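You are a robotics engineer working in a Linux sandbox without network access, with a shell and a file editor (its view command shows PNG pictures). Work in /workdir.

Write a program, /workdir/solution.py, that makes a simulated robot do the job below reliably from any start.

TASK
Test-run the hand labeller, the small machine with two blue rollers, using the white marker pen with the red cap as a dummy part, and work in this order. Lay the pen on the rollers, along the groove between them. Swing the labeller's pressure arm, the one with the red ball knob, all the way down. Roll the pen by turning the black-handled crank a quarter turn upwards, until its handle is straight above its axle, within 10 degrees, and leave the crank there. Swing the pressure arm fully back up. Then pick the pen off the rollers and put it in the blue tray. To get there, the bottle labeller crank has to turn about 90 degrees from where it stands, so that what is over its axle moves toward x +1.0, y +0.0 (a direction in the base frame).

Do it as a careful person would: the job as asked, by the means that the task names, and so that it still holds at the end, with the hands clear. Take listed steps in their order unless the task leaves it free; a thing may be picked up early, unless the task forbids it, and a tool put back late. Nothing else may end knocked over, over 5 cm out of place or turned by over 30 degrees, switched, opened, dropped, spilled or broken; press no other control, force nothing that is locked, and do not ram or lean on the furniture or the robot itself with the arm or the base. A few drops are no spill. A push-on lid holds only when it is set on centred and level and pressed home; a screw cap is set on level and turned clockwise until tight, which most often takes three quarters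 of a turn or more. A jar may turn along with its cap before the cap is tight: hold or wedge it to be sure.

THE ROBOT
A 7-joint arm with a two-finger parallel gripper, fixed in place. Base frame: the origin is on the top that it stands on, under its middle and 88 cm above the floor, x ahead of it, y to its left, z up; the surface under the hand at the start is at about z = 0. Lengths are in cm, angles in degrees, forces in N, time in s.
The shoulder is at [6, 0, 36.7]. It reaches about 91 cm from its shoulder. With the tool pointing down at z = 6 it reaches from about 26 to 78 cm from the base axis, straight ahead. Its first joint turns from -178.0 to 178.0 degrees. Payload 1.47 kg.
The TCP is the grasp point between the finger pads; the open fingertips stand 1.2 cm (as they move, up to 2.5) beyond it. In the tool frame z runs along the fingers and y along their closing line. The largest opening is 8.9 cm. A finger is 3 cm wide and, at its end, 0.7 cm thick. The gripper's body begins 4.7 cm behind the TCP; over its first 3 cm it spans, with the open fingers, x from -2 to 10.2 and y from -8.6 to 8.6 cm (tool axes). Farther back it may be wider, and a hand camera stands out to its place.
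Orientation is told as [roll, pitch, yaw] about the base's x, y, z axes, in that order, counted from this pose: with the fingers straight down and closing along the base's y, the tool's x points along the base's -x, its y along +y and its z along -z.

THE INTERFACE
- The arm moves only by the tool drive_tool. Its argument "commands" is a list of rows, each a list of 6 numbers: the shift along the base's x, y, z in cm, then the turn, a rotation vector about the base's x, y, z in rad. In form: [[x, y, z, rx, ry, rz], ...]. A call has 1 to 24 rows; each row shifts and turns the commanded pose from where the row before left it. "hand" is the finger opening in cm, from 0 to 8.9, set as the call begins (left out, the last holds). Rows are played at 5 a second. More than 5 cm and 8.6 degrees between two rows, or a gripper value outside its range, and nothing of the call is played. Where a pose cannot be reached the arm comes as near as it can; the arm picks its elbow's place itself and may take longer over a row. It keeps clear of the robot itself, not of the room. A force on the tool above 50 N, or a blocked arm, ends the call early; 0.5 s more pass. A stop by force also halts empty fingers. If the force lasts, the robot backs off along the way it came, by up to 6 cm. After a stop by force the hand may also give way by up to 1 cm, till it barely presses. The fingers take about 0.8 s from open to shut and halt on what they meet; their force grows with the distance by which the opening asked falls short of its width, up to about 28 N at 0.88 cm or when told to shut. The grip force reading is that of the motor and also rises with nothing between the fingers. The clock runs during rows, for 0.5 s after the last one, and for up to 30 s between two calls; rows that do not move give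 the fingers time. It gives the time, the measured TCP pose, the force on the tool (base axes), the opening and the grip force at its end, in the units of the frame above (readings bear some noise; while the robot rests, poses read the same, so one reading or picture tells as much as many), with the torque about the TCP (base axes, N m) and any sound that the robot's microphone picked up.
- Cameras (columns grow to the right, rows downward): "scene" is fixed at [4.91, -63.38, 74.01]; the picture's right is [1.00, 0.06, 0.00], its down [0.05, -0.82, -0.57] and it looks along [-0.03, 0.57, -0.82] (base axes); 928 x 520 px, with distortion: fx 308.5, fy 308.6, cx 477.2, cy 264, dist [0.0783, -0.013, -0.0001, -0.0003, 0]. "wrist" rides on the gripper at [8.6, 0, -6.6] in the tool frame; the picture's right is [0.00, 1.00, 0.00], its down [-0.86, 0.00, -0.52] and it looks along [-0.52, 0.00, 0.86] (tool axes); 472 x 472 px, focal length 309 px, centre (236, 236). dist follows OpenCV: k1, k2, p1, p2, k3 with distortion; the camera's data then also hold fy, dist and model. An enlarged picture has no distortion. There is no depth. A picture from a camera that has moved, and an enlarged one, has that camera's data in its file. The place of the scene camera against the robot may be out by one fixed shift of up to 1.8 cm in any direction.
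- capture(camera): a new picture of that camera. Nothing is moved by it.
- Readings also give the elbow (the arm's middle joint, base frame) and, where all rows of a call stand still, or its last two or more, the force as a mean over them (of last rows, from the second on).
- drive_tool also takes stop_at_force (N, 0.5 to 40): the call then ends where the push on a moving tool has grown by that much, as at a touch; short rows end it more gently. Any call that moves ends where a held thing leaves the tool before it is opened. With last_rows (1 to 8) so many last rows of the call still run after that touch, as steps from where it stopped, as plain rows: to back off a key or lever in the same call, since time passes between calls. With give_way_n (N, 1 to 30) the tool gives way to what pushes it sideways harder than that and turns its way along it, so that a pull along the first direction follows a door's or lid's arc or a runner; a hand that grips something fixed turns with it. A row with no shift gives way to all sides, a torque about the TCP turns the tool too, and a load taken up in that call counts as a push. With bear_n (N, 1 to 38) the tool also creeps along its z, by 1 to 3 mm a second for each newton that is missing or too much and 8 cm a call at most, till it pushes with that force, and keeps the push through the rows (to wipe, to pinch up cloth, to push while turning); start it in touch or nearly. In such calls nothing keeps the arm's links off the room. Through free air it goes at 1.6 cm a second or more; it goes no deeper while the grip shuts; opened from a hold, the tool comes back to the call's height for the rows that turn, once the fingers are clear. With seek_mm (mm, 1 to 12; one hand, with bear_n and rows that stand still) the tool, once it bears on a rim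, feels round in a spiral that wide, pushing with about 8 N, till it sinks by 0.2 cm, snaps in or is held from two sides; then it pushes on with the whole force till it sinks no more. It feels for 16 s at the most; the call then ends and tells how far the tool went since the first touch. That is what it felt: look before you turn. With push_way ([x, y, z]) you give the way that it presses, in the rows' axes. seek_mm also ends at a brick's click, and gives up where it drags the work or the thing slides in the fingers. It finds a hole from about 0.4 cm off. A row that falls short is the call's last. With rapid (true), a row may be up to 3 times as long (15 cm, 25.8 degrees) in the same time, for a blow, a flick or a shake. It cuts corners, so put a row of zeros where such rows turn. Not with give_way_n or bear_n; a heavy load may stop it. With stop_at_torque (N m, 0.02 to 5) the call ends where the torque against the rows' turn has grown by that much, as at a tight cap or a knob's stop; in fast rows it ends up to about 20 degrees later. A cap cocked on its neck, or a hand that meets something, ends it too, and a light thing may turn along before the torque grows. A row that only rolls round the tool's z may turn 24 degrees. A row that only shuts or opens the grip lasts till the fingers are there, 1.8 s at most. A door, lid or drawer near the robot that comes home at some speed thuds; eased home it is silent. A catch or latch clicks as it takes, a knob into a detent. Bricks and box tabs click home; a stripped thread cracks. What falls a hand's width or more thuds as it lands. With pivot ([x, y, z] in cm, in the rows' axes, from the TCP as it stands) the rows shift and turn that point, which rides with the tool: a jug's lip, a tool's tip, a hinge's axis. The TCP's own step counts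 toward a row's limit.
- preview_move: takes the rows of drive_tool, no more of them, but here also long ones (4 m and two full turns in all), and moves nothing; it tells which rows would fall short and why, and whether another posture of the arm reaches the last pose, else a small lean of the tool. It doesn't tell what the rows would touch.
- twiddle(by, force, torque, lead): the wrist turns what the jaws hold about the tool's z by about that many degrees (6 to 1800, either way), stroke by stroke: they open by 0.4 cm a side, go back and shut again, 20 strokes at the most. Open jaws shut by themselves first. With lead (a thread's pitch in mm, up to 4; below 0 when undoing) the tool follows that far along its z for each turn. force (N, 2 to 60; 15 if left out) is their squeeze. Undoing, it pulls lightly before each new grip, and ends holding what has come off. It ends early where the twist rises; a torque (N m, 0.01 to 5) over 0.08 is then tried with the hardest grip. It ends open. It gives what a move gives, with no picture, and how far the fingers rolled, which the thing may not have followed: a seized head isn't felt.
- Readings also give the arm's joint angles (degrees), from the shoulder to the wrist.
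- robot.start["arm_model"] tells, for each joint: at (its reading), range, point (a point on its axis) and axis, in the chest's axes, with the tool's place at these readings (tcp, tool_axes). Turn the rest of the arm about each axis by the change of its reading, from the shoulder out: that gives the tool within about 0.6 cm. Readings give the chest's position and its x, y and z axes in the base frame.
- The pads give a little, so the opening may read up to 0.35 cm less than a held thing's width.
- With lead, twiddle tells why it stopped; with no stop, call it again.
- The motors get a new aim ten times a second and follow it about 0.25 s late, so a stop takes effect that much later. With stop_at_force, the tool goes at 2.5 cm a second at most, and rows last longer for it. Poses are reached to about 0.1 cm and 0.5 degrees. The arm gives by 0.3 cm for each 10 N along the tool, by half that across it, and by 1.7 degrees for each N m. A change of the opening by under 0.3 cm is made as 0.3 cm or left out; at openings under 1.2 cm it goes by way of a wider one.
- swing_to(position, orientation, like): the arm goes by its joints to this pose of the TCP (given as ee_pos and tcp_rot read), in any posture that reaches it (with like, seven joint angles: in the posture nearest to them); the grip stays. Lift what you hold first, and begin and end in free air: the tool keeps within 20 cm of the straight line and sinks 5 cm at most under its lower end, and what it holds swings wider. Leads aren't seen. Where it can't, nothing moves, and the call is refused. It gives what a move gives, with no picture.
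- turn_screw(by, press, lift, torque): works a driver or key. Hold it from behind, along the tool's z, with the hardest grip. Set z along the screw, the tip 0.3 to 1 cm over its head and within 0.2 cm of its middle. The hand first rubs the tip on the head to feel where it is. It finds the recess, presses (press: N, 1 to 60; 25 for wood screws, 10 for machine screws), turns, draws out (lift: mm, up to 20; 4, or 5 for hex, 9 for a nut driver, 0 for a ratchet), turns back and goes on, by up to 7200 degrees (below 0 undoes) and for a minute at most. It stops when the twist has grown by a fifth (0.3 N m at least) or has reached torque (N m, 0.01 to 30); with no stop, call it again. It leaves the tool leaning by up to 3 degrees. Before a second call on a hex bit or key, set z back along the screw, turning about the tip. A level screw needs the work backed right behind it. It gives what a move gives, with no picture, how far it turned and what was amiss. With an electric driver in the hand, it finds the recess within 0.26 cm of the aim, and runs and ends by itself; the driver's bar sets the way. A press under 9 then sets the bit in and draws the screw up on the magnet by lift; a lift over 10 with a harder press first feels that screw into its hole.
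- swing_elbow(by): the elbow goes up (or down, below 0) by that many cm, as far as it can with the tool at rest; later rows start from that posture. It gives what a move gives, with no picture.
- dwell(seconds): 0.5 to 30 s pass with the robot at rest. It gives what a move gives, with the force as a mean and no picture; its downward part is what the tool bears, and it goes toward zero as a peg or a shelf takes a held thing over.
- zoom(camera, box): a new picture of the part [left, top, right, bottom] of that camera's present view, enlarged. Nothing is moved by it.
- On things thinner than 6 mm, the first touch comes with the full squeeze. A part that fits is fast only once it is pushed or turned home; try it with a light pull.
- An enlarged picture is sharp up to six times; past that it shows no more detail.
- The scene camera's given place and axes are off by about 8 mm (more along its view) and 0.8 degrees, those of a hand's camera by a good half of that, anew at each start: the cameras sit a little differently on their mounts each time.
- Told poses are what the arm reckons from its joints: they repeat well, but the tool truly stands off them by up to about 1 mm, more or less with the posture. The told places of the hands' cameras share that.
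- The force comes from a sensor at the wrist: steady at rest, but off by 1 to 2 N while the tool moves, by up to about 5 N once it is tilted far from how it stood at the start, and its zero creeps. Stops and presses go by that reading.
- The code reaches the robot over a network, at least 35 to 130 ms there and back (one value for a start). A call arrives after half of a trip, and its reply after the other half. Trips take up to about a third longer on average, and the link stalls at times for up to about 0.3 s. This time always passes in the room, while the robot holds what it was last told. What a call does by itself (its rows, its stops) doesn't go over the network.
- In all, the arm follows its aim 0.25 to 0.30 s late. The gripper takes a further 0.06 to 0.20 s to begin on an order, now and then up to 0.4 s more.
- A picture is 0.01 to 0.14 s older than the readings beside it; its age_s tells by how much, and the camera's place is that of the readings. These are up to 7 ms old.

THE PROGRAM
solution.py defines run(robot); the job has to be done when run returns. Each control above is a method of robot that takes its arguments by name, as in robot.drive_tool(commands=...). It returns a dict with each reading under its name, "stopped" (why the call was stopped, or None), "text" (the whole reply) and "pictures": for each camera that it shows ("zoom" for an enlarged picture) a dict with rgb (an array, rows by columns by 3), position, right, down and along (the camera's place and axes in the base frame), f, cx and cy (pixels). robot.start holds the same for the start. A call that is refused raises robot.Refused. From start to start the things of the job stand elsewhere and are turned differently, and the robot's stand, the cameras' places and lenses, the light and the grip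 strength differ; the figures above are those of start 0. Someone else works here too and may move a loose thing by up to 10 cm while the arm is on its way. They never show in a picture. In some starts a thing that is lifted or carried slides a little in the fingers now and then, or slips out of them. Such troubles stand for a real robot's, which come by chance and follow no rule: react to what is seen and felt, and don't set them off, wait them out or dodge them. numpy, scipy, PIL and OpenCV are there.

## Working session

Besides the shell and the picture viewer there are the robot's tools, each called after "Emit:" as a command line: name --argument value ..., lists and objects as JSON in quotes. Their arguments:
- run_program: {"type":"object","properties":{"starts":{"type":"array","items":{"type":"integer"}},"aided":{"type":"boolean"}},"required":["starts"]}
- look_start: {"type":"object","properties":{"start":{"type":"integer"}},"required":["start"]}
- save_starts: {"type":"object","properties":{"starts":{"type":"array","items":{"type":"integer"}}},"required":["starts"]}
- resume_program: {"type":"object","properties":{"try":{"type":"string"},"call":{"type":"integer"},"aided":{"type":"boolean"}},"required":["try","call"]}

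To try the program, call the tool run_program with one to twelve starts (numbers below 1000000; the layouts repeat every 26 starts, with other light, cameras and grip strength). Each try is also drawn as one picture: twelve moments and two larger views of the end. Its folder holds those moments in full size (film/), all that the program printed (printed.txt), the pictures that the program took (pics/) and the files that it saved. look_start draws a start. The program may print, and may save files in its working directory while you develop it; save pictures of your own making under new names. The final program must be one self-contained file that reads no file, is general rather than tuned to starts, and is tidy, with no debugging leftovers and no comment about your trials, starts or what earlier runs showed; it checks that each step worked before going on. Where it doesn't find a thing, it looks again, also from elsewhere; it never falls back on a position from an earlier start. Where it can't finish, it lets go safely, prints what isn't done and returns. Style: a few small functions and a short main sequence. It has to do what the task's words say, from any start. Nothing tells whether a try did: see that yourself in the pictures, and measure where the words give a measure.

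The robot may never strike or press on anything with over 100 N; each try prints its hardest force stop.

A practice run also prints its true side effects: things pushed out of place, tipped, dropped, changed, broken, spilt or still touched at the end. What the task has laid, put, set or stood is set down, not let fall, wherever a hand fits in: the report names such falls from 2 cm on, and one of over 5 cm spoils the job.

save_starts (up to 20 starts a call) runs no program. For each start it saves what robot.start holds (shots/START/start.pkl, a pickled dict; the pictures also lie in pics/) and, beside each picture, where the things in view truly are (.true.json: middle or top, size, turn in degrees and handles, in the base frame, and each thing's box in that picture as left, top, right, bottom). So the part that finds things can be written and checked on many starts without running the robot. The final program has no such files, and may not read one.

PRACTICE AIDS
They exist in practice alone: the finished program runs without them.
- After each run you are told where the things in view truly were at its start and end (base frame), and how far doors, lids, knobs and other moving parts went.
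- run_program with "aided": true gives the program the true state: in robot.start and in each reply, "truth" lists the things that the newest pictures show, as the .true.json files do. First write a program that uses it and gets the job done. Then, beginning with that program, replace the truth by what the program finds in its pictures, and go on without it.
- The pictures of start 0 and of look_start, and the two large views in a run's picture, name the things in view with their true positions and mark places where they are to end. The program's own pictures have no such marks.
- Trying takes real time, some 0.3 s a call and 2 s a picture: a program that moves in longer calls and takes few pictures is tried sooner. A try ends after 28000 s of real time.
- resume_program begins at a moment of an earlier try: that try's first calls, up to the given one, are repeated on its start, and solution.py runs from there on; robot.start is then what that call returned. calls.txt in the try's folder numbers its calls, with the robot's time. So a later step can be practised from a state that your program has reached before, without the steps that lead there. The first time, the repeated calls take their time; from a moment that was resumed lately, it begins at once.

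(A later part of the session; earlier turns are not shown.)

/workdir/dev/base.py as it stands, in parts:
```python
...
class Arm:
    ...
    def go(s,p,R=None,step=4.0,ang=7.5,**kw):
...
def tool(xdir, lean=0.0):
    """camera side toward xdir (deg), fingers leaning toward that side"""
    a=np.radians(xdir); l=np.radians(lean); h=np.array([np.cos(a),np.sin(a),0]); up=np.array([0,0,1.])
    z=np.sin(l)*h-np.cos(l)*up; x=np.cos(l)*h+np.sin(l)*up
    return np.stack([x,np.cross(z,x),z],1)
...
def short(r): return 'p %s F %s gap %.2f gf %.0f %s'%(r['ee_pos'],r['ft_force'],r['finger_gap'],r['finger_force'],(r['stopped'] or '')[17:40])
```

```bash
cd /workdir; ls; echo; cat dev/base.py; echo ------; cat dev/geo.py; echo -----; cat dev/mos.py; echo ----; sed -n '/^def run/,$p' solution.py
```

```text
dev
pics
runs
shots
solution.py
start0
tab.py

import numpy as np, cv2, pickle
from scipy.spatial.transform import Rotation as Rot
DOWN = np.diag([-1.0, 1.0, -1.0])
def pose_of(r):
    return np.array(r['ee_pos'],float), Rot.from_euler('xyz', r['tcp_rot'], degrees=True).as_matrix() @ DOWN
def rpy(R): return Rot.from_matrix(R @ DOWN).as_euler('xyz', degrees=True)
def ori(roll,pitch,yaw): return Rot.from_euler('xyz',[roll,pitch,yaw],degrees=True).as_matrix()@DOWN
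class Arm:
    def __init__(s, robot):
        s.r=robot; s.last=robot.start; s.p,s.R=pose_of(robot.start)
    def go(s,p,R=None,step=4.0,ang=7.5,**kw):
        R=s.R if R is None else R
        p=np.array(p,float); d=p-s.p; w=Rot.from_matrix(R@s.R.T).as_rotvec()
        n=int(max(1,np.ceil(np.linalg.norm(d)/step),np.ceil(np.degrees(np.linalg.norm(w))/ang)))
        row=[float(x) for x in np.r_[d,w]/n]
        while n>0:
            k=min(n,24); n-=k
            s.last=s.r.drive_tool(commands=[row]*k,**kw)
            if s.last['stopped']:
                s.p,s.R=pose_of(s.last); return s.last
            if 'out of reach' in s.last['text']:
                print('SHORT',s.last['ee_pos']); s.p,s.R=pose_of(s.last); return s.last
        s.p,s.R=p,R
        return s.last
def truth(r,name):
    for t in r['truth']:
        if t['name']==name: return t

def proj(p,X):
    d=np.atleast_2d(X)-p['position']; z=d@p['along']
    return np.stack([p['cx']+p['f']*(d@p['right'])/z,p['cy']+p['f']*(d@p['down'])/z],1)
def brief(r):
    return 't %.1f p %s rot %s F %s T %s gap %.2f gf %.1f stop %s'%(r['time'],r['ee_pos'],r['tcp_rot'],r['ft_force'],r['wrist_torque'],r['finger_gap'],r['finger_force'],(r['stopped'] or '')[:30])
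def tool(xdir, lean=0.0):
    """camera side toward xdir (deg), fingers leaning toward that side"""
    a=np.radians(xdir); l=np.radians(lean); h=np.array([np.cos(a),np.sin(a),0]); up=np.array([0,0,1.])
    z=np.sin(l)*h-np.cos(l)*up; x=np.cos(l)*h+np.sin(l)*up
    return np.stack([x,np.cross(z,x),z],1)
def show(robot,tag,names=('marker pen',)):
    r=robot.capture(camera='wrist')
    print(tag,[{k:v for k,v in t.items() if k in('centre','yaw','tilt','now','foot_top_z')} for t in r['truth'] if t['name'] in names])
    return r
def path(a,pts,**kw):
    rows=[]; p=a.p
    for q in pts: rows.append([float(x) for x in np.array(q)-p]+[0,0,0]); p=np.array(q)
    a.last=a.r.drive_tool(commands=rows,**kw)
    if a.last['stopped']: a.p=pose_of(a.last)[0]
    else: a.p=p
    return a.last
def knob(d):
    t=np.radians(d); return np.array([64.2+3.7*np.cos(t)-11*np.sin(t),-40,13.4+3.7*np.sin(t)+11*np.cos(t)])
def crank(d,v=-14.5):
    t=np.radians(d); return np.array([54.9-4.5*np.cos(t),-40+v,6+4.5*np.sin(t)])
ALL=('marker pen','bottle labeller pressure arm','bottle labeller crank')
def short(r): return 'p %s F %s gap %.2f gf %.0f %s'%(r['ee_pos'],r['ft_force'],r['finger_gap'],r['finger_force'],(r['stopped'] or '')[17:40])
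------
import numpy as np, cv2, pickle
def ray(p,px):
    x=(px[0]-p['cx'])/p['f']; y=(px[1]-p['cy'])/p.get('fy',p['f'])
    d=p['along']+x*p['right']+y*p['down']; return d/np.linalg.norm(d)
def proj(p,X):
    d=np.atleast_2d(X)-p['position']; z=d@p['along']
    return np.stack([p['cx']+p['f']*(d@p['right'])/z,p['cy']+p['f']*(d@p['down'])/z],1)
def tri(obs):
    A=np.zeros((3,3));b=np.zeros(3)
    for p,px in obs:
        d=ray(p,px);M=np.eye(3)-np.outer(d,d);A+=M;b+=M@p['position']
    X=np.linalg.solve(A,b)
    return X,[float(np.linalg.norm(proj(p,X)[0]-px).round(1)) for p,px in obs]
-----
import sys,glob
from PIL import Image
run=sys.argv[1]; kind=sys.argv[2] if len(sys.argv)>2 else 'wrist'
fs=sorted(glob.glob(f'/workdir/runs/{run}*/pics/*{kind}.png'))
if len(sys.argv)>3: fs=eval('fs['+sys.argv[3]+']')
sz=int(sys.argv[4]) if len(sys.argv)>4 else 360
n=min(len(fs),max(1,1500//sz)); ims=[Image.open(f) for f in fs]
h=int(sz*ims[0].height/ims[0].width)
W=Image.new('RGB',(sz*n,h*((len(fs)+n-1)//n)))
for i,im in enumerate(ims): W.paste(im.resize((sz,h),Image.LANCZOS),((i%n)*sz,(i//n)*h))
W.save('/workdir/pics/m0.png'); print([f.split('/')[-1][:3] for f in fs])
----
def run(robot):
    r=robot.dwell(seconds=0.5); robot.start.update(r)
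    a=Arm(robot); R=tool(90)
    a.go([46,-40,14],R); a.go([46,-40,12],R); a.go([56.9,-40,12],R,step=2)
    a.go([56.9,-39.95,9.75],R,step=.4); show(robot,'held')
    robot.drive_tool(commands=[[0]*6]*3,hand=2.4)
    a.go([56.9,-40,11.5],R); show(robot,'laid')
    a.go([46,-40,13],R); a.go([46,-45,18],tool(180)); 
    h=np.array([0,-1.,0]); z=np.array([.64,0,-.77]); R=np.stack([h,np.cross(z,h),z],1)
    a.go(crank(0)-12*z,R,hand=4.5)
    a.go(crank(0)-1.0*z,R,step=2)
    robot.drive_tool(commands=[[0]*6]*2,hand=2.55)
    for d in range(0,90,10):
        path(a,[crank(d+k)-1.0*z for k in(5,10)])
        show(robot,'crank',('marker pen','bottle labeller crank','bottle labeller idle roller'))
```

```bash
cd /workdir; cat tab.py; python3 tab.py; ls shots/0 shots/0/pics; cat shots/0/pics/*scene*.true.json | head -c 5000
```

```text
import json,pickle,sys,glob,os
import numpy as np
for s in sorted(int(x) for x in os.listdir('shots')):
    d=pickle.load(open(f'shots/{s}/start.pkl','rb'))
    th={}
    for c in('scene','wrist'):
        for t in json.load(open(f'shots/{s}/pics/000_{c}.true.json'))['things']: th.setdefault(t['name'],t)
    p=d['pictures']['scene']
    g=lambda n,k: th.get(n,{}).get(k)
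    print(s,'ee',d['ee_pos'],'pen',g('marker pen','centre'),g('marker pen','yaw'),'tray',g('catch tray','centre'),g('catch tray','yaw'),'rol',g('bottle labeller rollers','top'),g('bottle labeller rollers','yaw'),g('bottle labeller pressure arm','now'),g('bottle labeller crank','now'), d['joint angles'])
0 ee [19.04, -38.84, 45.72] pen [40.2, -47.2, 0.9] -12.0 tray [6.2, -68.1, 2.5] 158.0 rol [57.0, -40.0, 6.7] -90.0 -0.0 90.0 [-76.2, -13.1, 4.1, 109.3, 0.9, 83.8, 107.8]
1 ee [24.94, -43.06, 42.93] pen [34.3, -43.0, 0.9] 123.0 tray [17.9, -77.8, 2.5] 162.0 rol [57.0, -40.0, 6.7] -90.0 -0.0 90.0 [-67.0, -1.8, 0.7, 102.2, 0.0, 79.6, 113.7]
2 ee [11.3, 38.25, 43.08] pen [46.1, 43.9, 0.9] -25.0 tray [85.0, -3.4, 2.5] -22.0 rol [40.0, 57.0, 6.7] 0.0 -0.0 90.0 [75.1, -18.2, 5.8, 118.3, 2.0, 79.7, -99.6]
3 ee [33.62, -31.79, 41.97] pen [31.1, -41.4, 0.9] -59.0 tray [24.4, -73.8, 2.5] -93.0 rol [57.0, -40.0, 6.7] -90.0 -0.0 90.0 [-40.8, -11.4, -7.4, 113.8, -1.5, 77.5, 132.3]
4 ee [5.1, -44.58, 46.36] pen [32.6, -44.9, 0.9] 13.0 tray [12.0, -65.6, 2.5] -179.0 rol [57.0, -40.0, 6.7] -90.0 -0.0 90.0 [-93.4, -6.0, 2.1, 101.1, 0.2, 84.9, 88.6]
5 ee [19.46, -34.53, 42.78] pen [43.2, -42.3, 0.9] 67.0 tray [24.5, -72.6, 2.5] 158.0 rol [57.0, -40.0, 6.7] -90.0 -0.0 90.0 [-74.4, -21.1, 4.7, 121.2, 1.7, 79.9, 109.6]
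6 ee [4.54, -35.57, 39.65] pen [32.7, -45.6, 0.9] 70.0 tray [4.2, -66.0, 2.5] 35.0 rol [57.0, -40.0, 6.7] -90.0 -0.0 90.0 [-99.3, -24.1, 5.8, 128.7, 2.5, 75.2, 85.3]
7 ee [34.83, -30.31, 41.87] pen [34.6, -41.5, 0.9] -47.0 tray [24.6, -62.7, 2.5] -28.0 rol [57.0, -40.0, 6.7] -90.0 -0.0 90.0 [-50.7, -11.9, 3.8, 114.4, 0.8, 77.5, 132.8]
8 ee [36.0, 19.29, 41.32] pen [62.4, 14.0, 0.9] -48.0 tray [32.0, 16.1, 2.5] -68.0 rol [82.7, 2.1, 6.7] -135.0 -0.0 90.0 [78.3, -30.8, -35.4, 125.4, -17.5, 81.0, -130.1]
9 ee [6.89, -49.91, 45.37] pen [30.4, -42.3, 0.9] -48.0 tray [8.0, -72.6, 2.5] 135.0 rol [57.0, -40.0, 6.7] -90.0 -0.0 90.0 [-87.7, 4.4, -1.4, 91.0, 0.1, 84.6, 91.0]
10 ee [45.56, -11.29, 41.27] pen [31.0, -44.5, 0.9] 116.0 tray [22.4, -69.9, 2.5] 87.0 rol [57.0, -40.0, 6.7] -90.0 -0.0 90.0 [-51.0, -15.6, 30.7, 116.6, 8.1, 77.1, 157.0]
11 ee [-0.68, -38.64, 37.78] pen [36.0, -46.4, 0.9] 32.0 tray [21.7, -69.3, 2.5] 122.0 rol [57.0, -40.0, 6.7] -90.0 -0.0 90.0 [-105.6, -16.6, 5.1, 125.5, 1.5, 71.0, 78.8]
12 ee [43.79, -14.91, 47.89] pen [41.9, -47.1, 0.9] 133.0 tray [-0.7, -77.3, 2.5] 24.0 rol [57.0, -40.0, 6.7] -90.0 -0.0 90.0 [-44.8, -14.0, 19.7, 105.6, 4.7, 87.7, 154.2]
13 ee [1.98, -42.47, 45.51] pen [41.7, -44.4, 0.9] 46.0 tray [21.6, -58.4, 2.5] -78.0 rol [57.0, -40.0, 6.7] -90.0 -0.0 90.0 [-98.4, -9.9, 2.7, 106.5, 0.4, 83.3, 84.2]
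14 ee [36.92, -12.84, 43.84] pen [36.1, -41.7, 0.9] -32.0 tray [26.4, -72.4, 2.5] -107.0 rol [57.0, -40.0, 6.7] -90.0 -0.0 90.0 [-93.3, -48.5, 45.0, 122.5, 32.1, 95.2, 123.4]
15 ee [44.84, -11.32, 43.45] pen [35.9, -42.8, 0.9] 102.0 tray [2.6, -76.5, 2.5] 3.0 rol [57.0, -40.0, 6.7] -90.0 -0.0 90.0 [-43.1, -15.8, 23.0, 114.2, 6.2, 80.5, 158.1]
16 ee [44.9, -16.05, 48.1] pen [63.4, 15.4, 0.9] 27.0 tray [28.4, 12.9, 2.5] 166.0 rol [82.7, 2.1, 6.7] -135.0 -0.0 90.0 [-57.1, -12.1, 30.1, 102.5, 6.0, 88.0, 152.3]
17 ee [28.27, -42.55, 41.66] pen [40.5, -42.4, 0.9] 128.0 tray [19.6, -58.2, 2.5] -149.0 rol [57.0, -40.0, 6.7] -90.0 -0.0 90.0 [-61.4, 0.0, -1.0, 102.1, 0.1, 77.7, 117.6]
18 ee [12.19, -36.99, 41.89] pen [40.9, -44.6, 0.9] -136.0 tray [14.0, -73.1, 2.5] 110.0 rol [57.0, -40.0, 6.7] -90.0 -0.0 90.0 [-83.9, -20.3, 2.8, 122.2, 1.0, 78.2, 98.6]
19 ee [36.06, -28.99, 41.96] pen [55.8, -4.1, 0.9] 111.0 tray [45.5, -48.4, 2.5] -104.0 rol [68.6, 12.0, 6.7] -45.0 -0.0 90.0 [-50.1, -12.0, 5.5, 114.4, 1.2, 77.6, 135.0]
20 ee [45.66, -10.7, 44.19] pen [33.5, -43.2, 0.9] -26.0 tray None None rol [57.0, -40.0, 6.7] -90.0 -0.0 90.0 [-50.8, -15.6, 30.6, 111.7, 7.9, 82.0, 157.7]
21 ee [-1.98, -48.4, 41.36] pen [32.2, -46.3, 0.9] -91.0 tray [10.1, -79.1, 2.5] -20.0 rol [57.0, -40.0, 6.7] -90.0 -0.0 90.0 [-98.4, 1.9, -1.0, 100.5, 0.0, 77.4, 80.6]
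22 ee [38.68, -4.93, 43.68] pen [31.9, -45.4, 0.9] -134.0 tray [13.1, -75.5, 2.5] 63.0 rol [57.0, -40.0, 6.7] -90.0 -0.0 90.0 [-93.9, -61.5, 46.8, 121.8, 41.6, 105.1, 126.2]
23 ee [40.48, -12.76, 48.29] pen [42.4, -46.3, 0.9] -102.0 tray [3.8, -74.2, 2.5] 45.0 rol [57.0, -40.0, 6.7] -90.0 -0.0 90.0 [-42.9, -21.6, 17.5, 111.5, 6.4, 89.1, 153.4]
24 ee [42.34, 23.56, 45.92] pen [40.1, 56.5, 0.9] -172.0 tray [4.7, 34.7, 2.5] 47.0 rol [57.0, 60.0, 6.7] -90.0 -0.0 90.0 [38.3, -8.5, -4.8, 104.4, -0.7, 84.2, -146.4]
25 ee [26.12, -30.9, 43.32] pen [40.1, -42.7, 0.9] 15.0 tray [20.8, -66.6, 2.5] -156.0 rol [57.0, -40.0, 6.7] -90.0 -0.0 90.0 [-62.1, -21.5, 4.2, 120.7, 1.6, 80.7, 121.6]
shots/0:
pics
start.pkl

shots/0/pics:
000_scene.json
000_scene.png
000_scene.true.json
000_wrist.json
000_wrist.png
000_wrist.true.json
{"time_s": 0.0, "things": [{"name": "marker pen", "centre": [40.2, -47.2, 0.9], "size": [13.5, 2.0, 1.8], "yaw": -12.0, "tilt": 0, "foot_top_z": [0.0, 1.8], "box": [604, 387, 674, 416]}, {"name": "bottle labeller rollers", "top": [57.0, -40.0, 6.7], "size": [11.0, 5.6], "yaw": -90.0}, {"name": "bottle labeller pressure arm", "centre": [64.2, -40.0, 20.6], "handles": [[67.9, -40.0, 24.4]], "moves": "turns", "axis": [0.0, -1.0, 0.0], "pivot": [64.2, -40.0, 13.4], "now": -0.0, "shut_open": [0.0, 85.0], "box": [764, 308, 887, 400]}, {"name": "bottle labeller crank", "centre": [54.0, -43.8, 6.0], "handles": [[50.4, -54.0, 6.0]], "moves": "turns", "axis": [0.0, 1.0, 0.0], "pivot": [54.9, -48.2, 6.0], "now": 90.0, "shut_open": [0.0, 360.0], "box": [691, 333, 743, 460]}, {"name": "catch tray", "centre": [6.2, -68.1, 2.5], "size": [22.0, 17.0, 5.0], "yaw": 158.0, "tilt": 0, "foot_top_z": [0.0, 5.0], "box": [398, 431, 555, 529]}, {"name": "bottle cap", "centre": [28.0, -30.0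, 9.3], "size": [4.1, 4.1, 1.6], "yaw": -61.0, "tilt": 0, "foot_top_z": [8.5, 10.1], "box": [569, 300, 589, 319]}, {"name": "bottle cap", "centre": [20.0, -21.0, 9.3], "size": [4.1, 4.1, 1.6], "yaw": 155.0, "tilt": 0, "foot_top_z": [8.5, 10.1], "box": [533, 267, 551, 284]}, {"name": "pill bottle", "centre": [20.0, -39.0, 4.9], "size": [5.2, 5.2, 9.8], "yaw": -40.0, "tilt": 0, "foot_top_z": [0.0, 9.8], "box": [530, 336, 558, 370]}, {"name": "vial crimper lever", "centre": [52.8, -17.4, 30.0], "handles": [[49.8, -17.4, 34.3]], "moves": "turns", "axis": [0.0, -1.0, 0.0], "pivot": [59.0, -17.4, 21.1], "now": -0.0, "shut_open": [0.0, 70.0], "box": [717, 171, 747, 249]}, {"name": "pill bottle", "centre": [28.0, -30.0, 4.9], "size": [5.2, 5.2, 9.8], "yaw": -61.0, "tilt": 0, "foot_top_z": [0.0, 9.8], "box": [559, 305, 587, 335]}]}
```

View /workdir/start0/pics/000_scene.png

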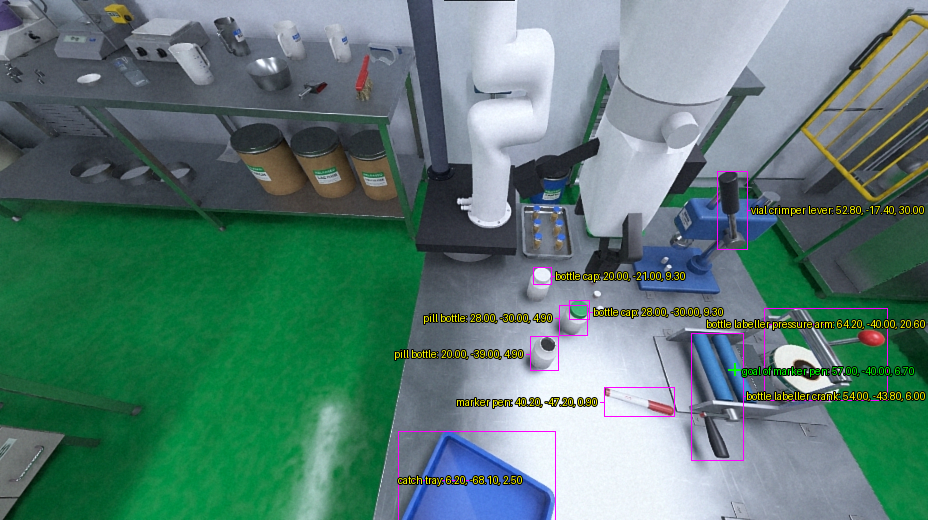

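```bash
cd /workdir; ls runs; ls runs/008*/ runs/008*/pics | head -120; cat runs/006*/calls.txt | head -30
```

```text
002_start1
004_start0
005_start0
006_start0
007_start0
008_start0
009_start0
010_start0
011_start0
012_start0
013_start0
014_start0
015_start0
runs/008_start0/:
calls.txt
film
film.png
pics
printed.txt
solution.py

runs/008_start0/pics:
029_wrist.json
029_wrist.png
032_wrist.json
032_wrist.png
040_wrist.json
040_wrist.png
043_wrist.json
043_wrist.png
046_wrist.json
046_wrist.png
052_wrist.json
052_wrist.png
054_wrist.json
054_wrist.png
057_wrist.json
057_wrist.png
060_wrist.json
060_wrist.png
074_wrist.json
074_wrist.png
079_wrist.json
079_wrist.png
1 2.4 s drive_tool
2 4.0 s drive_tool
3 5.2 s drive_tool
4 5.3 s capture
5 6.8 s drive_tool
6 8.1 s drive_tool
7 8.2 s capture
8 11.7 s drive_tool
9 12.6 s drive_tool
10 14.4 s drive_tool
11 14.5 s capture
12 17.5 s drive_tool
13 17.6 s capture
14 17.7 s zoom
15 18.5 s drive_tool
16 20.0 s drive_tool
17 20.1 s capture
18 20.9 s drive_tool
19 21.0 s capture
20 21.1 s zoom
```

```bash
cd /workdir; python3 dev/mos.py 008 wrist : 370; ls runs/006_start0/pics; cat runs/008_start0/solution.py | sed -n '/^def run/,$p'; cat runs/008_start0/printed.txt | head -60
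```

```text
['029', '032', '040', '043', '046', '052', '054', '057', '060', '074', '079']
000_scene.json
000_scene.png
000_wrist.json
000_wrist.png
005_wrist.json
005_wrist.png
008_wrist.json
008_wrist.png
013_wrist.json
013_wrist.png
016_wrist.json
016_wrist.png
017_zoom.json
017_zoom.png
020_wrist.json
020_wrist.png
022_wrist.json
022_wrist.png
023_zoom.json
023_zoom.png
def run(robot):
    r=robot.dwell(seconds=0.5); robot.start.update(r)
    a=Arm(robot); R=tool(-90)
    a.go([48,-40,13],R); a.go([48,-40,30],R)
    R=tool(0,35); z=R[:,2]
    print(brief(a.go(knob(0)-8*z,R,hand=6)))
    show(robot,'preknob',ALL)
    print(brief(a.go(knob(0)-.4*z,R,step=1.5)))
    print(brief(robot.drive_tool(commands=[[0]*6],hand=0)))
    show(robot,'knob',ALL)
    for d in range(0,80,20):
        print(d+20,brief(path(a,[knob(d+k)-.4*z for k in(4,8,12,16,20)])))
    print(brief(path(a,[knob(d)-.4*z for d in range(81,93)],stop_at_force=10)))
    show(robot,'down',ALL)
    print(brief(robot.drive_tool(commands=[[0]*6],hand=6)))
    print(brief(a.go(a.p-8*z,R)))
    show(robot,'off',ALL)
    # crank
    h=np.array([0,-1.,0]); z=np.array([.64,0,-.77]); R=np.stack([h,np.cross(z,h),z],1)
    print(brief(a.go(crank(0)-16*z,R,hand=4.5)))
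    show(robot,'precrank',ALL)
    print(brief(a.go(crank(0)-1.0*z,R,step=2)))
    r=robot.drive_tool(commands=[[0]*6],hand=0); print(brief(r))
    print(brief(robot.drive_tool(commands=[[0]*6]*2,hand=r['finger_gap']+.35)))
    for d in range(0,90,30):
        print(d+30,brief(path(a,[crank(d+k)-1.0*z for k in(6,12,18,24,30)])))
        show(robot,'crank',ALL)
    print(brief(robot.drive_tool(commands=[[0]*6],hand=4.5)))
    print(brief(a.go(a.p-10*z,R)))
    show(robot,'crankoff',ALL)
    R=tool(0,35); z=R[:,2]
    print(brief(a.go(knob(85)-8*z,R,hand=6)))
    print(brief(a.go(knob(85)-.4*z,R,step=1.5)))
    print(brief(robot.drive_tool(commands=[[0]*6],hand=0)))
    for d in range(85,5,-20):
        print(d-20,brief(path(a,[knob(d-k)-.4*z for k in(4,8,12,16,20)])))
    print(brief(path(a,[knob(d)-.4*z for d in range(4,-8,-1)],stop_at_force=10)))
    print(brief(robot.drive_tool(commands=[[0]*6],hand=6)))
    print(brief(a.go(a.p-8*z,R)))
    show(robot,'up',ALL)
    a.go([48,-40,30],tool(-90),hand=2.4); a.go([48,-40,13]); a.go([57,-40,12])
    show(robot,'end',ALL)
t 28.2 p [63.43, -40.03, 30.92] rot [0.0, 34.9, -179.9] F [0.0, 0.2, 1.1] T [-0.02, 0.08, -0.02] gap 5.95 gf 0.0 stop 
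preknob [{'centre': [57.1, -40.1, 6.8], 'yaw': 90.0, 'tilt': 9, 'foot_top_z': [5.7, 8.0]}, {'centre': [64.2, -40.0, 20.6], 'now': -0.0}, {'centre': [54.0, -43.8, 6.0], 'now': 90.0}]
t 30.2 p [67.83, -39.98, 24.67] rot [-0.1, 34.9, 179.9] F [0.0, 0.4, 0.1] T [-0.04, -0.01, -0.02] gap 5.95 gf 0.1 stop 
t 31.4 p [67.79, -40.01, 24.72] rot [-0.1, 34.9, 179.9] F [-0.3, -1.0, 0.5] T [-0.07, 0.01, 0.16] gap 2.55 gf 28.0 stop 
knob [{'centre': [57.1, -40.1, 6.8], 'yaw': 90.0, 'tilt': 9, 'foot_top_z': [5.7, 8.0]}, {'centre': [64.2, -40.0, 20.6], 'now': 0.0}, {'centre': [54.0, -43.8, 6.0], 'now': 90.0}]
20 t 33.2 p [64.37, -40.0, 25.32] rot [0.1, 35.5, -179.8] F [17.7, -6.9, -3.6] T [-0.06, 0.0, 0.01] gap 2.55 gf 28.1 stop 
40 t 34.8 p [60.59, -40.02, 24.86] rot [0.3, 35.8, -179.7] F [17.4, -6.3, 0.5] T [-0.05, -0.09, 0.01] gap 2.55 gf 27.8 stop 
60 t 36.4 p [57.32, -40.0, 23.35] rot [0.6, 36.1, -179.4] F [15.5, -5.4, 7.1] T [-0.02, -0.1, 0.0] gap 2.55 gf 28.0 stop 
80 t 38.0 p [54.51, -40.0, 20.67] rot [0.9, 36.1, -179.2] F [4.5, 0.8, 18.5] T [-0.04, 0.02, -0.02] gap 2.55 gf 27.9 stop 
t 41.4 p [53.25, -39.98, 18.35] rot [0.6, 35.2, -179.5] F [-3.4, 0.3, 2.5] T [0.14, 0.15, 0.09] gap 2.55 gf 28.3 stop stopped in row 12: the force o
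down [{'centre': [57.1, -40.1, 6.8], 'yaw': 90.0, 'tilt': 9, 'foot_top_z': [5.7, 8.0]}, {'centre': [57.0, -40.0, 14.2], 'now': 83.6}, {'centre': [54.0, -43.8, 6.0], 'now': 90.0}]
t 42.7 p [53.39, -39.95, 18.33] rot [-0.1, 35.2, -179.8] F [0.4, 0.3, 0.3] T [-0.05, 0.07, -0.01] gap 5.95 gf 0.0 stop 
t 43.9 p [48.8, -39.93, 24.89] rot [0.0, 35.2, -179.8] F [-0.1, 0.2, 0.2] T [-0.03, 0.0, 0.0] gap 5.95 gf 0.1 stop 
off [{'centre': [57.1, -40.1, 6.8], 'yaw': 90.0, 'tilt': 9, 'foot_top_z': [5.7, 8.0]}, {'centre': [57.0, -40.0, 14.2], 'now': 83.6}, {'centre': [54.0, -43.8, 6.0], 'now': 90.0}]
t 47.3 p [40.41, -54.54, 18.33] rot [-39.8, 0.0, 89.9] F [0.7, 0.0, 0.8] T [0.0, 0.12, 0.0] gap 4.45 gf 0.1 stop 
precrank [{'centre': [57.1, -40.1, 6.8], 'yaw': 90.0, 'tilt': 9, 'foot_top_z': [5.7, 8.0]}, {'centre': [57.0, -40.0, 14.2], 'now': 83.6}, {'centre': [54.0, -43.8, 6.0], 'now': 90.0}]
t 49.6 p [49.93, -54.57, 6.82] rot [-39.7, 0.1, 89.9] F [0.6, 0.3, 0.3] T [-0.04, 0.08, -0.02] gap 4.45 gf 0.1 stop 
t 51.1 p [49.8, -54.48, 6.67] rot [-39.5, 0.0, 89.8] F [-2.3, 0.5, 0.8] T [-0.01, 0.14, -0.02] gap 2.24 gf 27.8 stop 
t 52.6 p [49.93, -54.55, 6.75] rot [-39.6, 0.1, 89.9] F [-0.2, 0.3, 0.0] T [-0.02, 0.09, -0.01] gap 2.58 gf 0.4 stop 
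30 t 54.2 p [50.2, -54.68, 8.94] rot [-39.3, 0.1, 89.8] F [-5.2, 1.0, -1.5] T [-0.08, 0.11, -0.03] gap 2.69 gf 2.7 stop 
crank [{'centre': [57.1, -40.1, 6.9], 'yaw': 90.0, 'tilt': 39, 'foot_top_z': [5.4, 8.3]}, {'centre': [57.0, -40.0, 14.2], 'now': 83.6}, {'centre': [54.1, -43.8, 6.4], 'now': 114.6}]
60 t 56.0 p [52.09, -54.6, 10.67] rot [-39.5, 0.2, 89.9] F [-2.9, 0.1, -1.3] T [-0.05, 0.0, -0.02] gap 2.65 gf 1.4 stop 
crank [{'centre': [57.0, -40.1, 7.0], 'yaw': 90.0, 'tilt': 64, 'foot_top_z': [5.6, 8.4]}, {'centre': [57.0, -40.0, 14.2], 'now': 83.6}, {'centre': [54.4, -43.8, 6.8], 'now': 148.7}]
90 t 57.7 p [54.29, -54.6, 11.25] rot [-39.5, 0.2, 89.9] F [-3.1, -0.4, -0.9] T [-0.02, 0.03, 0.01] gap 2.65 gf 1.6 stop 
crank [{'centre': [56.9, -40.1, 6.9], 'yaw': 90.0, 'tilt': 99, 'foot_top_z': [5.7, 8.2]}, {'centre': [57.0, -40.0, 14.2], 'now': 83.6}, {'centre': [54.9, -43.8, 6.9], 'now': 177.5}]
t 59.1 p [54.47, -54.57, 11.25] rot [-40.0, 0.1, 89.9] F [0.1, 0.4, 0.5] T [-0.04, 0.06, -0.03] gap 4.45 gf 0.1 stop 
t 60.5 p [48.07, -54.51, 18.96] rot [-40.0, 0.2, 89.9] F [-0.2, 0.1, 0.5] T [0.0, 0.03, 0.0] gap 4.45 gf 0.0 stop 
crankoff [{'centre': [56.9, -40.1, 6.9], 'yaw': 90.0, 'tilt': 99, 'foot_top_z': [5.7, 8.2]}, {'centre': [57.0, -40.0, 14.2], 'now': 83.6}, {'centre': [54.9, -43.8, 6.9], 'now': 178.1}]
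t 63.8 p [49.24, -39.95, 24.53] rot [0.1, 34.9, -179.9] F [0.3, -0.3, 0.4] T [0.07, 0.06, 0.02] gap 5.95 gf 0.1 stop 
t 65.6 p [53.63, -39.98, 18.34] rot [-0.1, 34.9, 179.9] F [0.3, 0.3, 0.4] T [-0.02, 0.05, -0.01] gap 5.95 gf 0.0 stop 
t 67.3 p [53.6, -40.0, 18.33] rot [-0.1, 34.9, 179.9] F [-0.4, 0.0, 0.3] T [-0.02, 0.05, 0.21] gap 2.52 gf 28.0 stop 
65 t 68.9 p [54.89, -40.0, 20.46] rot [-1.0, 33.7, 179.1] F [-13.6, 2.3, -11.8] T [-0.03, 0.06, -0.03] gap 2.52 gf 27.7 stop 
45 t 70.5 p [58.27, -40.01, 23.48] rot [-0.6, 34.0, 179.5] F [-18.5, 4.9, -3.0] T [0.05, 0.08, 0.05] gap 2.52 gf 27.9 stop 
25 t 72.2 p [62.24, -40.03, 24.96] rot [-0.4, 34.2, 179.7] F [-17.4, 4.8, 1.6] T [0.05, 0.19, 0.03] gap 2.52 gf 28.2 stop 
5 t 73.8 p [66.39, -39.99, 25.05] rot [-0.2, 34.5, 179.7] F [-17.0, 5.2, 4.6] T [0.0, 0.1, -0.03] gap 2.52 gf 28.2 stop 
t 76.8 p [68.62, -40.0, 24.45] rot [-0.1, 34.5, 179.8] F [-20.3, 7.0, 7.5] T [0.01, 0.09, -0.02] gap 2.52 gf 27.6 stop 
t 78.5 p [68.61, -40.01, 24.45] rot [-0.1, 34.6, 179.8] F [0.4, -0.1, 0.4] T [0.02, 0.06, 0.02] gap 5.95 gf 0.0 stop 
t 79.9 p [64.63, -39.97, 30.7] rot [-0.1, 35.1, 179.8] F [0.4, 0.2, 0.5] T [-0.02, 0.09, -0.01] gap 5.95 gf 0.0 stop 
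up [{'centre': [56.9, -40.1, 6.9], 'yaw': 90.0, 'tilt': 99, 'foot_top_z': [5.7, 8.2]}, {'centre': [64.2, -40.0, 20.6], 'now': -0.0}, {'centre': [54.9, -43.8, 6.9], 'now': 178.1}]
end [{'centre': [56.9, -40.1, 6.9], 'yaw': 90.0, 'tilt': 99, 'foot_top_z': [5.7, 8.2]}, {'centre': [64.2, -40.0, 20.6], 'now': -0.0}, {'centre': [54.9, -43.8, 6.9], 'now': 178.1}]
```

View /workdir/pics/m0.png

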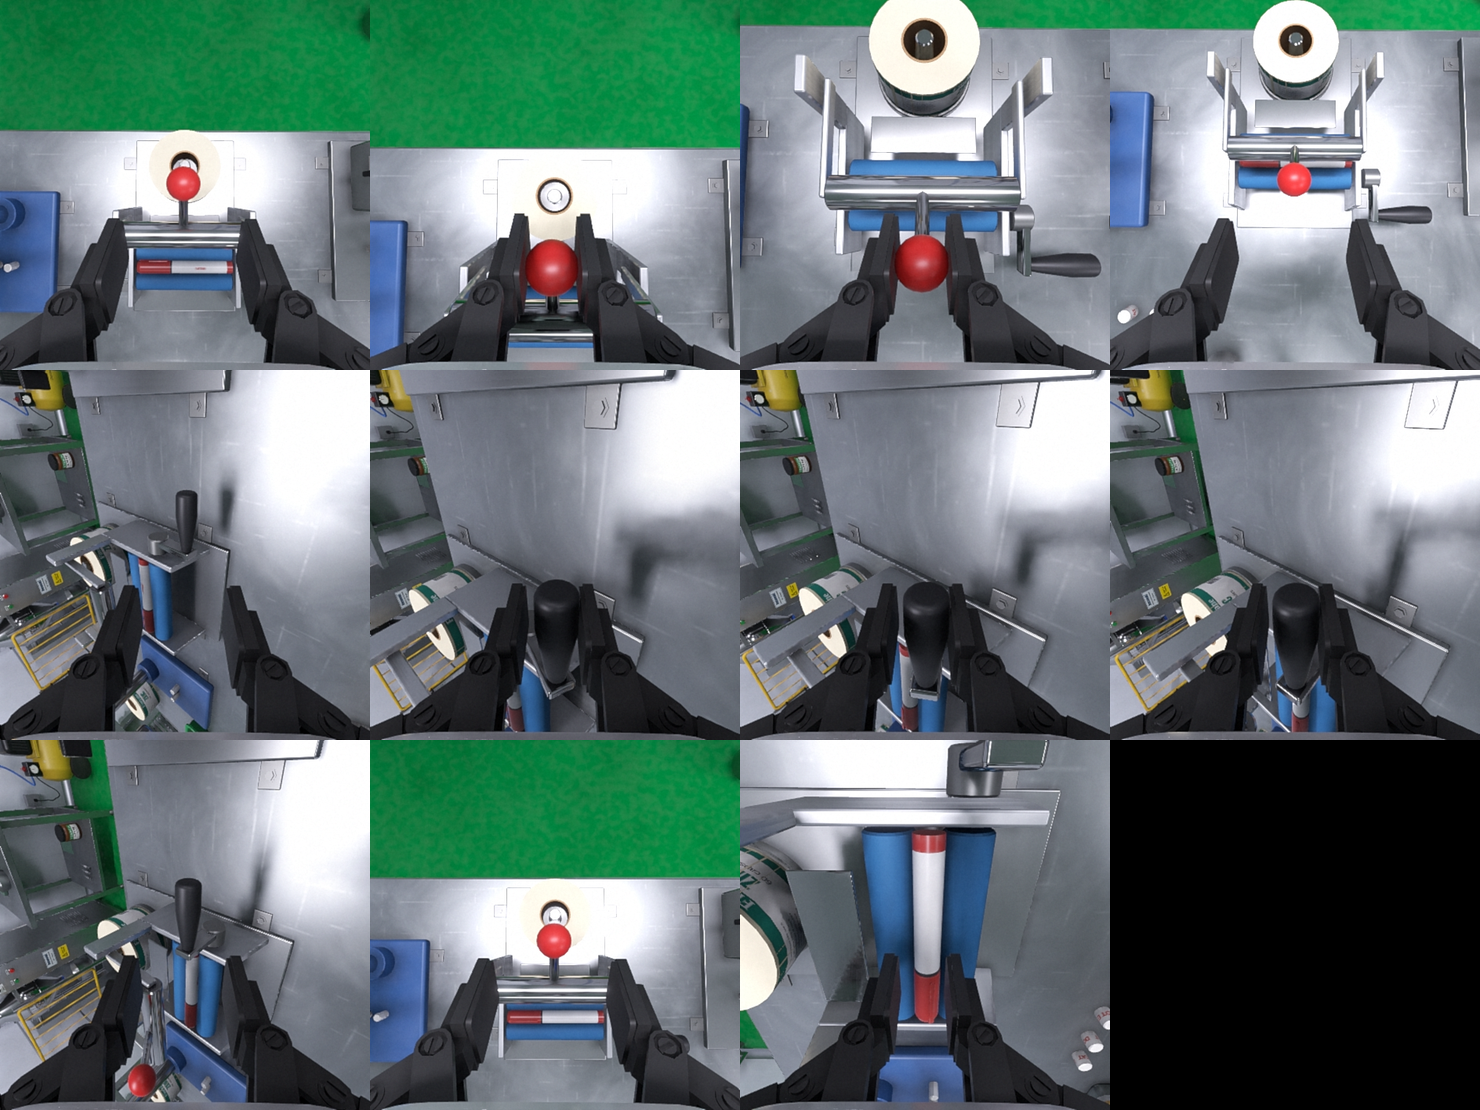

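```bash
cd /workdir; cat >> dev/base.py <<'EOF'
def st(robot,tag,r=None):
    c=robot.capture(camera='wrist'); T={t['name']:t for t in c['truth']}
    p=T.get('marker pen',{}); 
    print(tag,short(r or c),'| pen',p.get('centre'),p.get('yaw'),p.get('tilt'),'crank',T.get('bottle labeller crank',{}).get('now'),'arm',T.get('bottle labeller pressure arm',{}).get('now'),'idle',T.get('bottle labeller idle roller',{}).get('now'))
EOF
cat dev/base.py > solution.py; cat >> solution.py <<'EOF'
def run(robot):
    r=robot.dwell(seconds=0.5); robot.start.update(r)
    a=Arm(robot); R=tool(-90)
    a.go([57.1,-40,10.6],R,hand=2.0)
    st(robot,'above',a.last)
    st(robot,'pre',a.go([57.1,-40,9.2],R,step=.3))
    for i in range(8):
        st(robot,'push%d'%i,a.go(a.p+[.15,0,0],R))
    st(robot,'unload',a.go([a.last['ee_pos'][0],-40,9.95],R))
    st(robot,'close',robot.drive_tool(commands=[[0]*6]*2,hand=0))
    st(robot,'lift',a.go([56.5,-40,12],R,step=.5))
EOF
```

```text
(no output)
```

Emit:
resume_program --try "008_start0" --call 63 --aided true

```text
start 0: the program ran to its end; ended at 103 s after 27 calls; force stops 0; side effects: none; picture: runs/016_start0/film.png
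truly, at the start (base frame, cm): marker pen middle [40.2, -47.2, 0.9], turned -12.0 degrees; bottle labeller rollers top [57.0, -40.0, 6.7], turned -90.0 degrees; bottle labeller pressure arm middle [64.2, -40.0, 20.6], turned to -0.0 degrees (shut 0.0, open 85.0); bottle labeller crank middle [54.0, -43.8, 6.0], turned to 90.0 degrees (shut 0.0, open 360.0); catch tray middle [6.2, -68.1, 2.5], turned 158.0 degrees; bottle cap middle [28.0, -30.0, 9.3], turned -61.0 degrees; bottle cap middle [20.0, -21.0, 9.3], turned 155.0 degrees; pill bottle middle [20.0, -39.0, 4.9], turned -40.0 degrees; vial crimper lever middle [52.8, -17.4, 30.0], turned to -0.0 degrees (shut 0.0, open 70.0); pill bottle middle [28.0, -30.0, 4.9], turned -61.0 degrees
truly, at the end (base frame, cm): marker pen middle [56.9, -40.1, 7.0], turned 90.0 degrees; bottle labeller rollers top [57.0, -40.0, 6.7], turned -90.0 degrees; bottle labeller pressure arm middle [64.2, -40.0, 20.6], turned to -0.0 degrees (shut 0.0, open 85.0); bottle labeller crank middle [54.9, -43.8, 6.9], turned to 177.5 degrees (shut 0.0, open 360.0); catch tray middle [6.2, -68.1, 2.5], turned 158.0 degrees; bottle labeller idle roller middle [59.1, -40.0, 6.0], turned to -82.9 degrees (shut 0.0, open 360.0); label roll middle [71.5, -40.0, 5.0], turned 144.0 degrees; desiccant canister middle [36.0, -25.4, 1.0], turned 16.0 degrees; vial crimper ram middle [54.5, -11.0, 16.6], slid to -0.0 (shut 0.0, open 4.5); desiccant canister middle [36.1, -20.9, 1.0], turned -162.0 degrees; bottle cap middle [28.0, -30.0, 9.3], turned -61.0 degrees; syrup filler stroke dial middle [70.5, -66.9, 9.0], turned to 90.0 degrees (shut 0.0, open 180.0); pill bottle middle [28.0, -30.0, 4.9], turned -61.0 degrees; desiccant canister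 middle [35.8, -16.5, 1.0], turned -107.0 degrees; pill bottle middle [20.0, -39.0, 4.9], turned -40.0 degrees; bottle cap middle [20.0, -21.0, 9.3], turned 155.0 degrees
truly, parts that move: bottle labeller pressure arm turns from 0 (shut) to 85 (open) degrees: -0 at the start, -0 to -0 on the way, -0 at the end; bottle labeller crank turns from 0 (shut) to 360 (open) degrees: 90 at the start, 90 to 178.1 on the way, 177.5 at the end; vial crimper lever turns from 0 (shut) to 70 (open) degrees: -0 at the start, -0 to -0 on the way, -0 at the end; bottle labeller idle roller turns from 0 (shut) to 360 (open) degrees: -72.8 at the start, -83.3 to -59.1 on the way, -82.9 at the end; syrup filler stroke dial turns from 0 (shut) to 180 (open) degrees: 90 at the start, 90 to 90 on the way, 90 at the end; vial crimper ram slides from 0 (shut) to 45 (open) mm: -0 at the start, -0 to -0 on the way, -0 at the end
above p [57.13, -40.0, 10.63] F [0.1, -0.3, 0.2] gap 2.04 gf 0  | pen [56.9, -40.1, 6.9] 90.0 99 crank 178.1 arm -0.0 idle -72.8
pre p [57.21, -40.03, 9.57] F [-1.3, 1.7, 4.9] gap 2.07 gf 0  | pen [56.9, -40.1, 6.9] 90.0 99 crank 178.1 arm -0.0 idle -60.0
push0 p [57.25, -40.05, 9.55] F [-3.6, 2.4, 5.6] gap 2.11 gf 1  | pen [56.9, -40.1, 6.9] 90.0 98 crank 178.1 arm -0.0 idle -59.2
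push1 p [57.28, -40.06, 9.54] F [-5.6, 2.5, 6.9] gap 2.18 gf 2  | pen [56.9, -40.1, 6.9] 90.0 98 crank 178.1 arm -0.0 idle -59.1
push2 p [57.34, -40.07, 9.51] F [-7.9, 3.3, 8.0] gap 2.21 gf 3  | pen [57.0, -40.1, 6.9] 90.0 98 crank 178.1 arm -0.0 idle -59.1
push3 p [57.37, -40.09, 9.5] F [-10.2, 4.0, 9.1] gap 2.28 gf 4  | pen [57.0, -40.1, 6.9] 90.0 97 crank 178.1 arm -0.0 idle -59.2
push4 p [57.4, -40.07, 9.48] F [-12.1, 4.4, 10.1] gap 2.31 gf 6  | pen [57.0, -40.1, 6.9] 90.0 97 crank 178.1 arm -0.0 idle -59.3
push5 p [57.42, -40.09, 9.48] F [-14.1, 4.9, 10.0] gap 2.31 gf 6  | pen [57.0, -40.2, 6.9] 90.0 96 crank 178.1 arm -0.0 idle -59.6
push6 p [57.41, -40.13, 9.53] F [-20.3, 7.2, 12.6] gap 2.28 gf 8  | pen [57.0, -40.2, 6.9] 90.0 95 crank 178.1 arm -0.0 idle -59.5
push7 p [57.41, -40.15, 9.52] F [-21.6, 6.9, 12.7] gap 2.28 gf 8  | pen [57.0, -40.2, 6.8] 90.0 94 crank 178.1 arm -0.0 idle -59.7
unload p [57.45, -39.97, 10.01] F [-0.5, 0.0, -0.1] gap 2.01 gf 0  | pen [56.9, -40.1, 7.0] 90.0 94 crank 177.5 arm -0.0 idle -83.3
close p [57.49, -39.95, 10.05] F [0.9, 0.6, 1.5] gap 0.00 gf 23  | pen [57.0, -40.1, 7.0] 90.0 85 crank 177.5 arm -0.0 idle -79.5
lift p [56.55, -40.0, 12.03] F [-0.3, -0.3, 0.0] gap 0.00 gf 23  | pen [56.9, -40.1, 7.0] 90.0 90 crank 177.5 arm -0.0 idle -82.9
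```

```bash
cd /workdir; ls runs/016*/pics; python3 - <<'EOF'
import glob
from PIL import Image
fs=sorted(glob.glob('/workdir/runs/016*/pics/*wrist.png'))
fs=fs[-13:]
W=Image.new('RGB',(375*4,330*3))
for i,f in enumerate([fs[k] for k in (0,1,2,3,4,5,6,7,8,9,10,11)]):
    W.paste(Image.open(f).crop((161,230,311,362)).resize((375,330),Image.LANCZOS),((i%4)*375,(i//4)*330))
W.save('pics/m0.png')
EOF
```

```text
083_wrist.json
083_wrist.png
086_wrist.json
086_wrist.png
088_wrist.json
088_wrist.png
090_wrist.json
090_wrist.png
092_wrist.json
092_wrist.png
094_wrist.json
094_wrist.png
096_wrist.json
096_wrist.png
099_wrist.json
099_wrist.png
101_wrist.json
101_wrist.png
103_wrist.json
103_wrist.png
105_wrist.json
105_wrist.png
108_wrist.json
108_wrist.png
110_wrist.json
110_wrist.png
```

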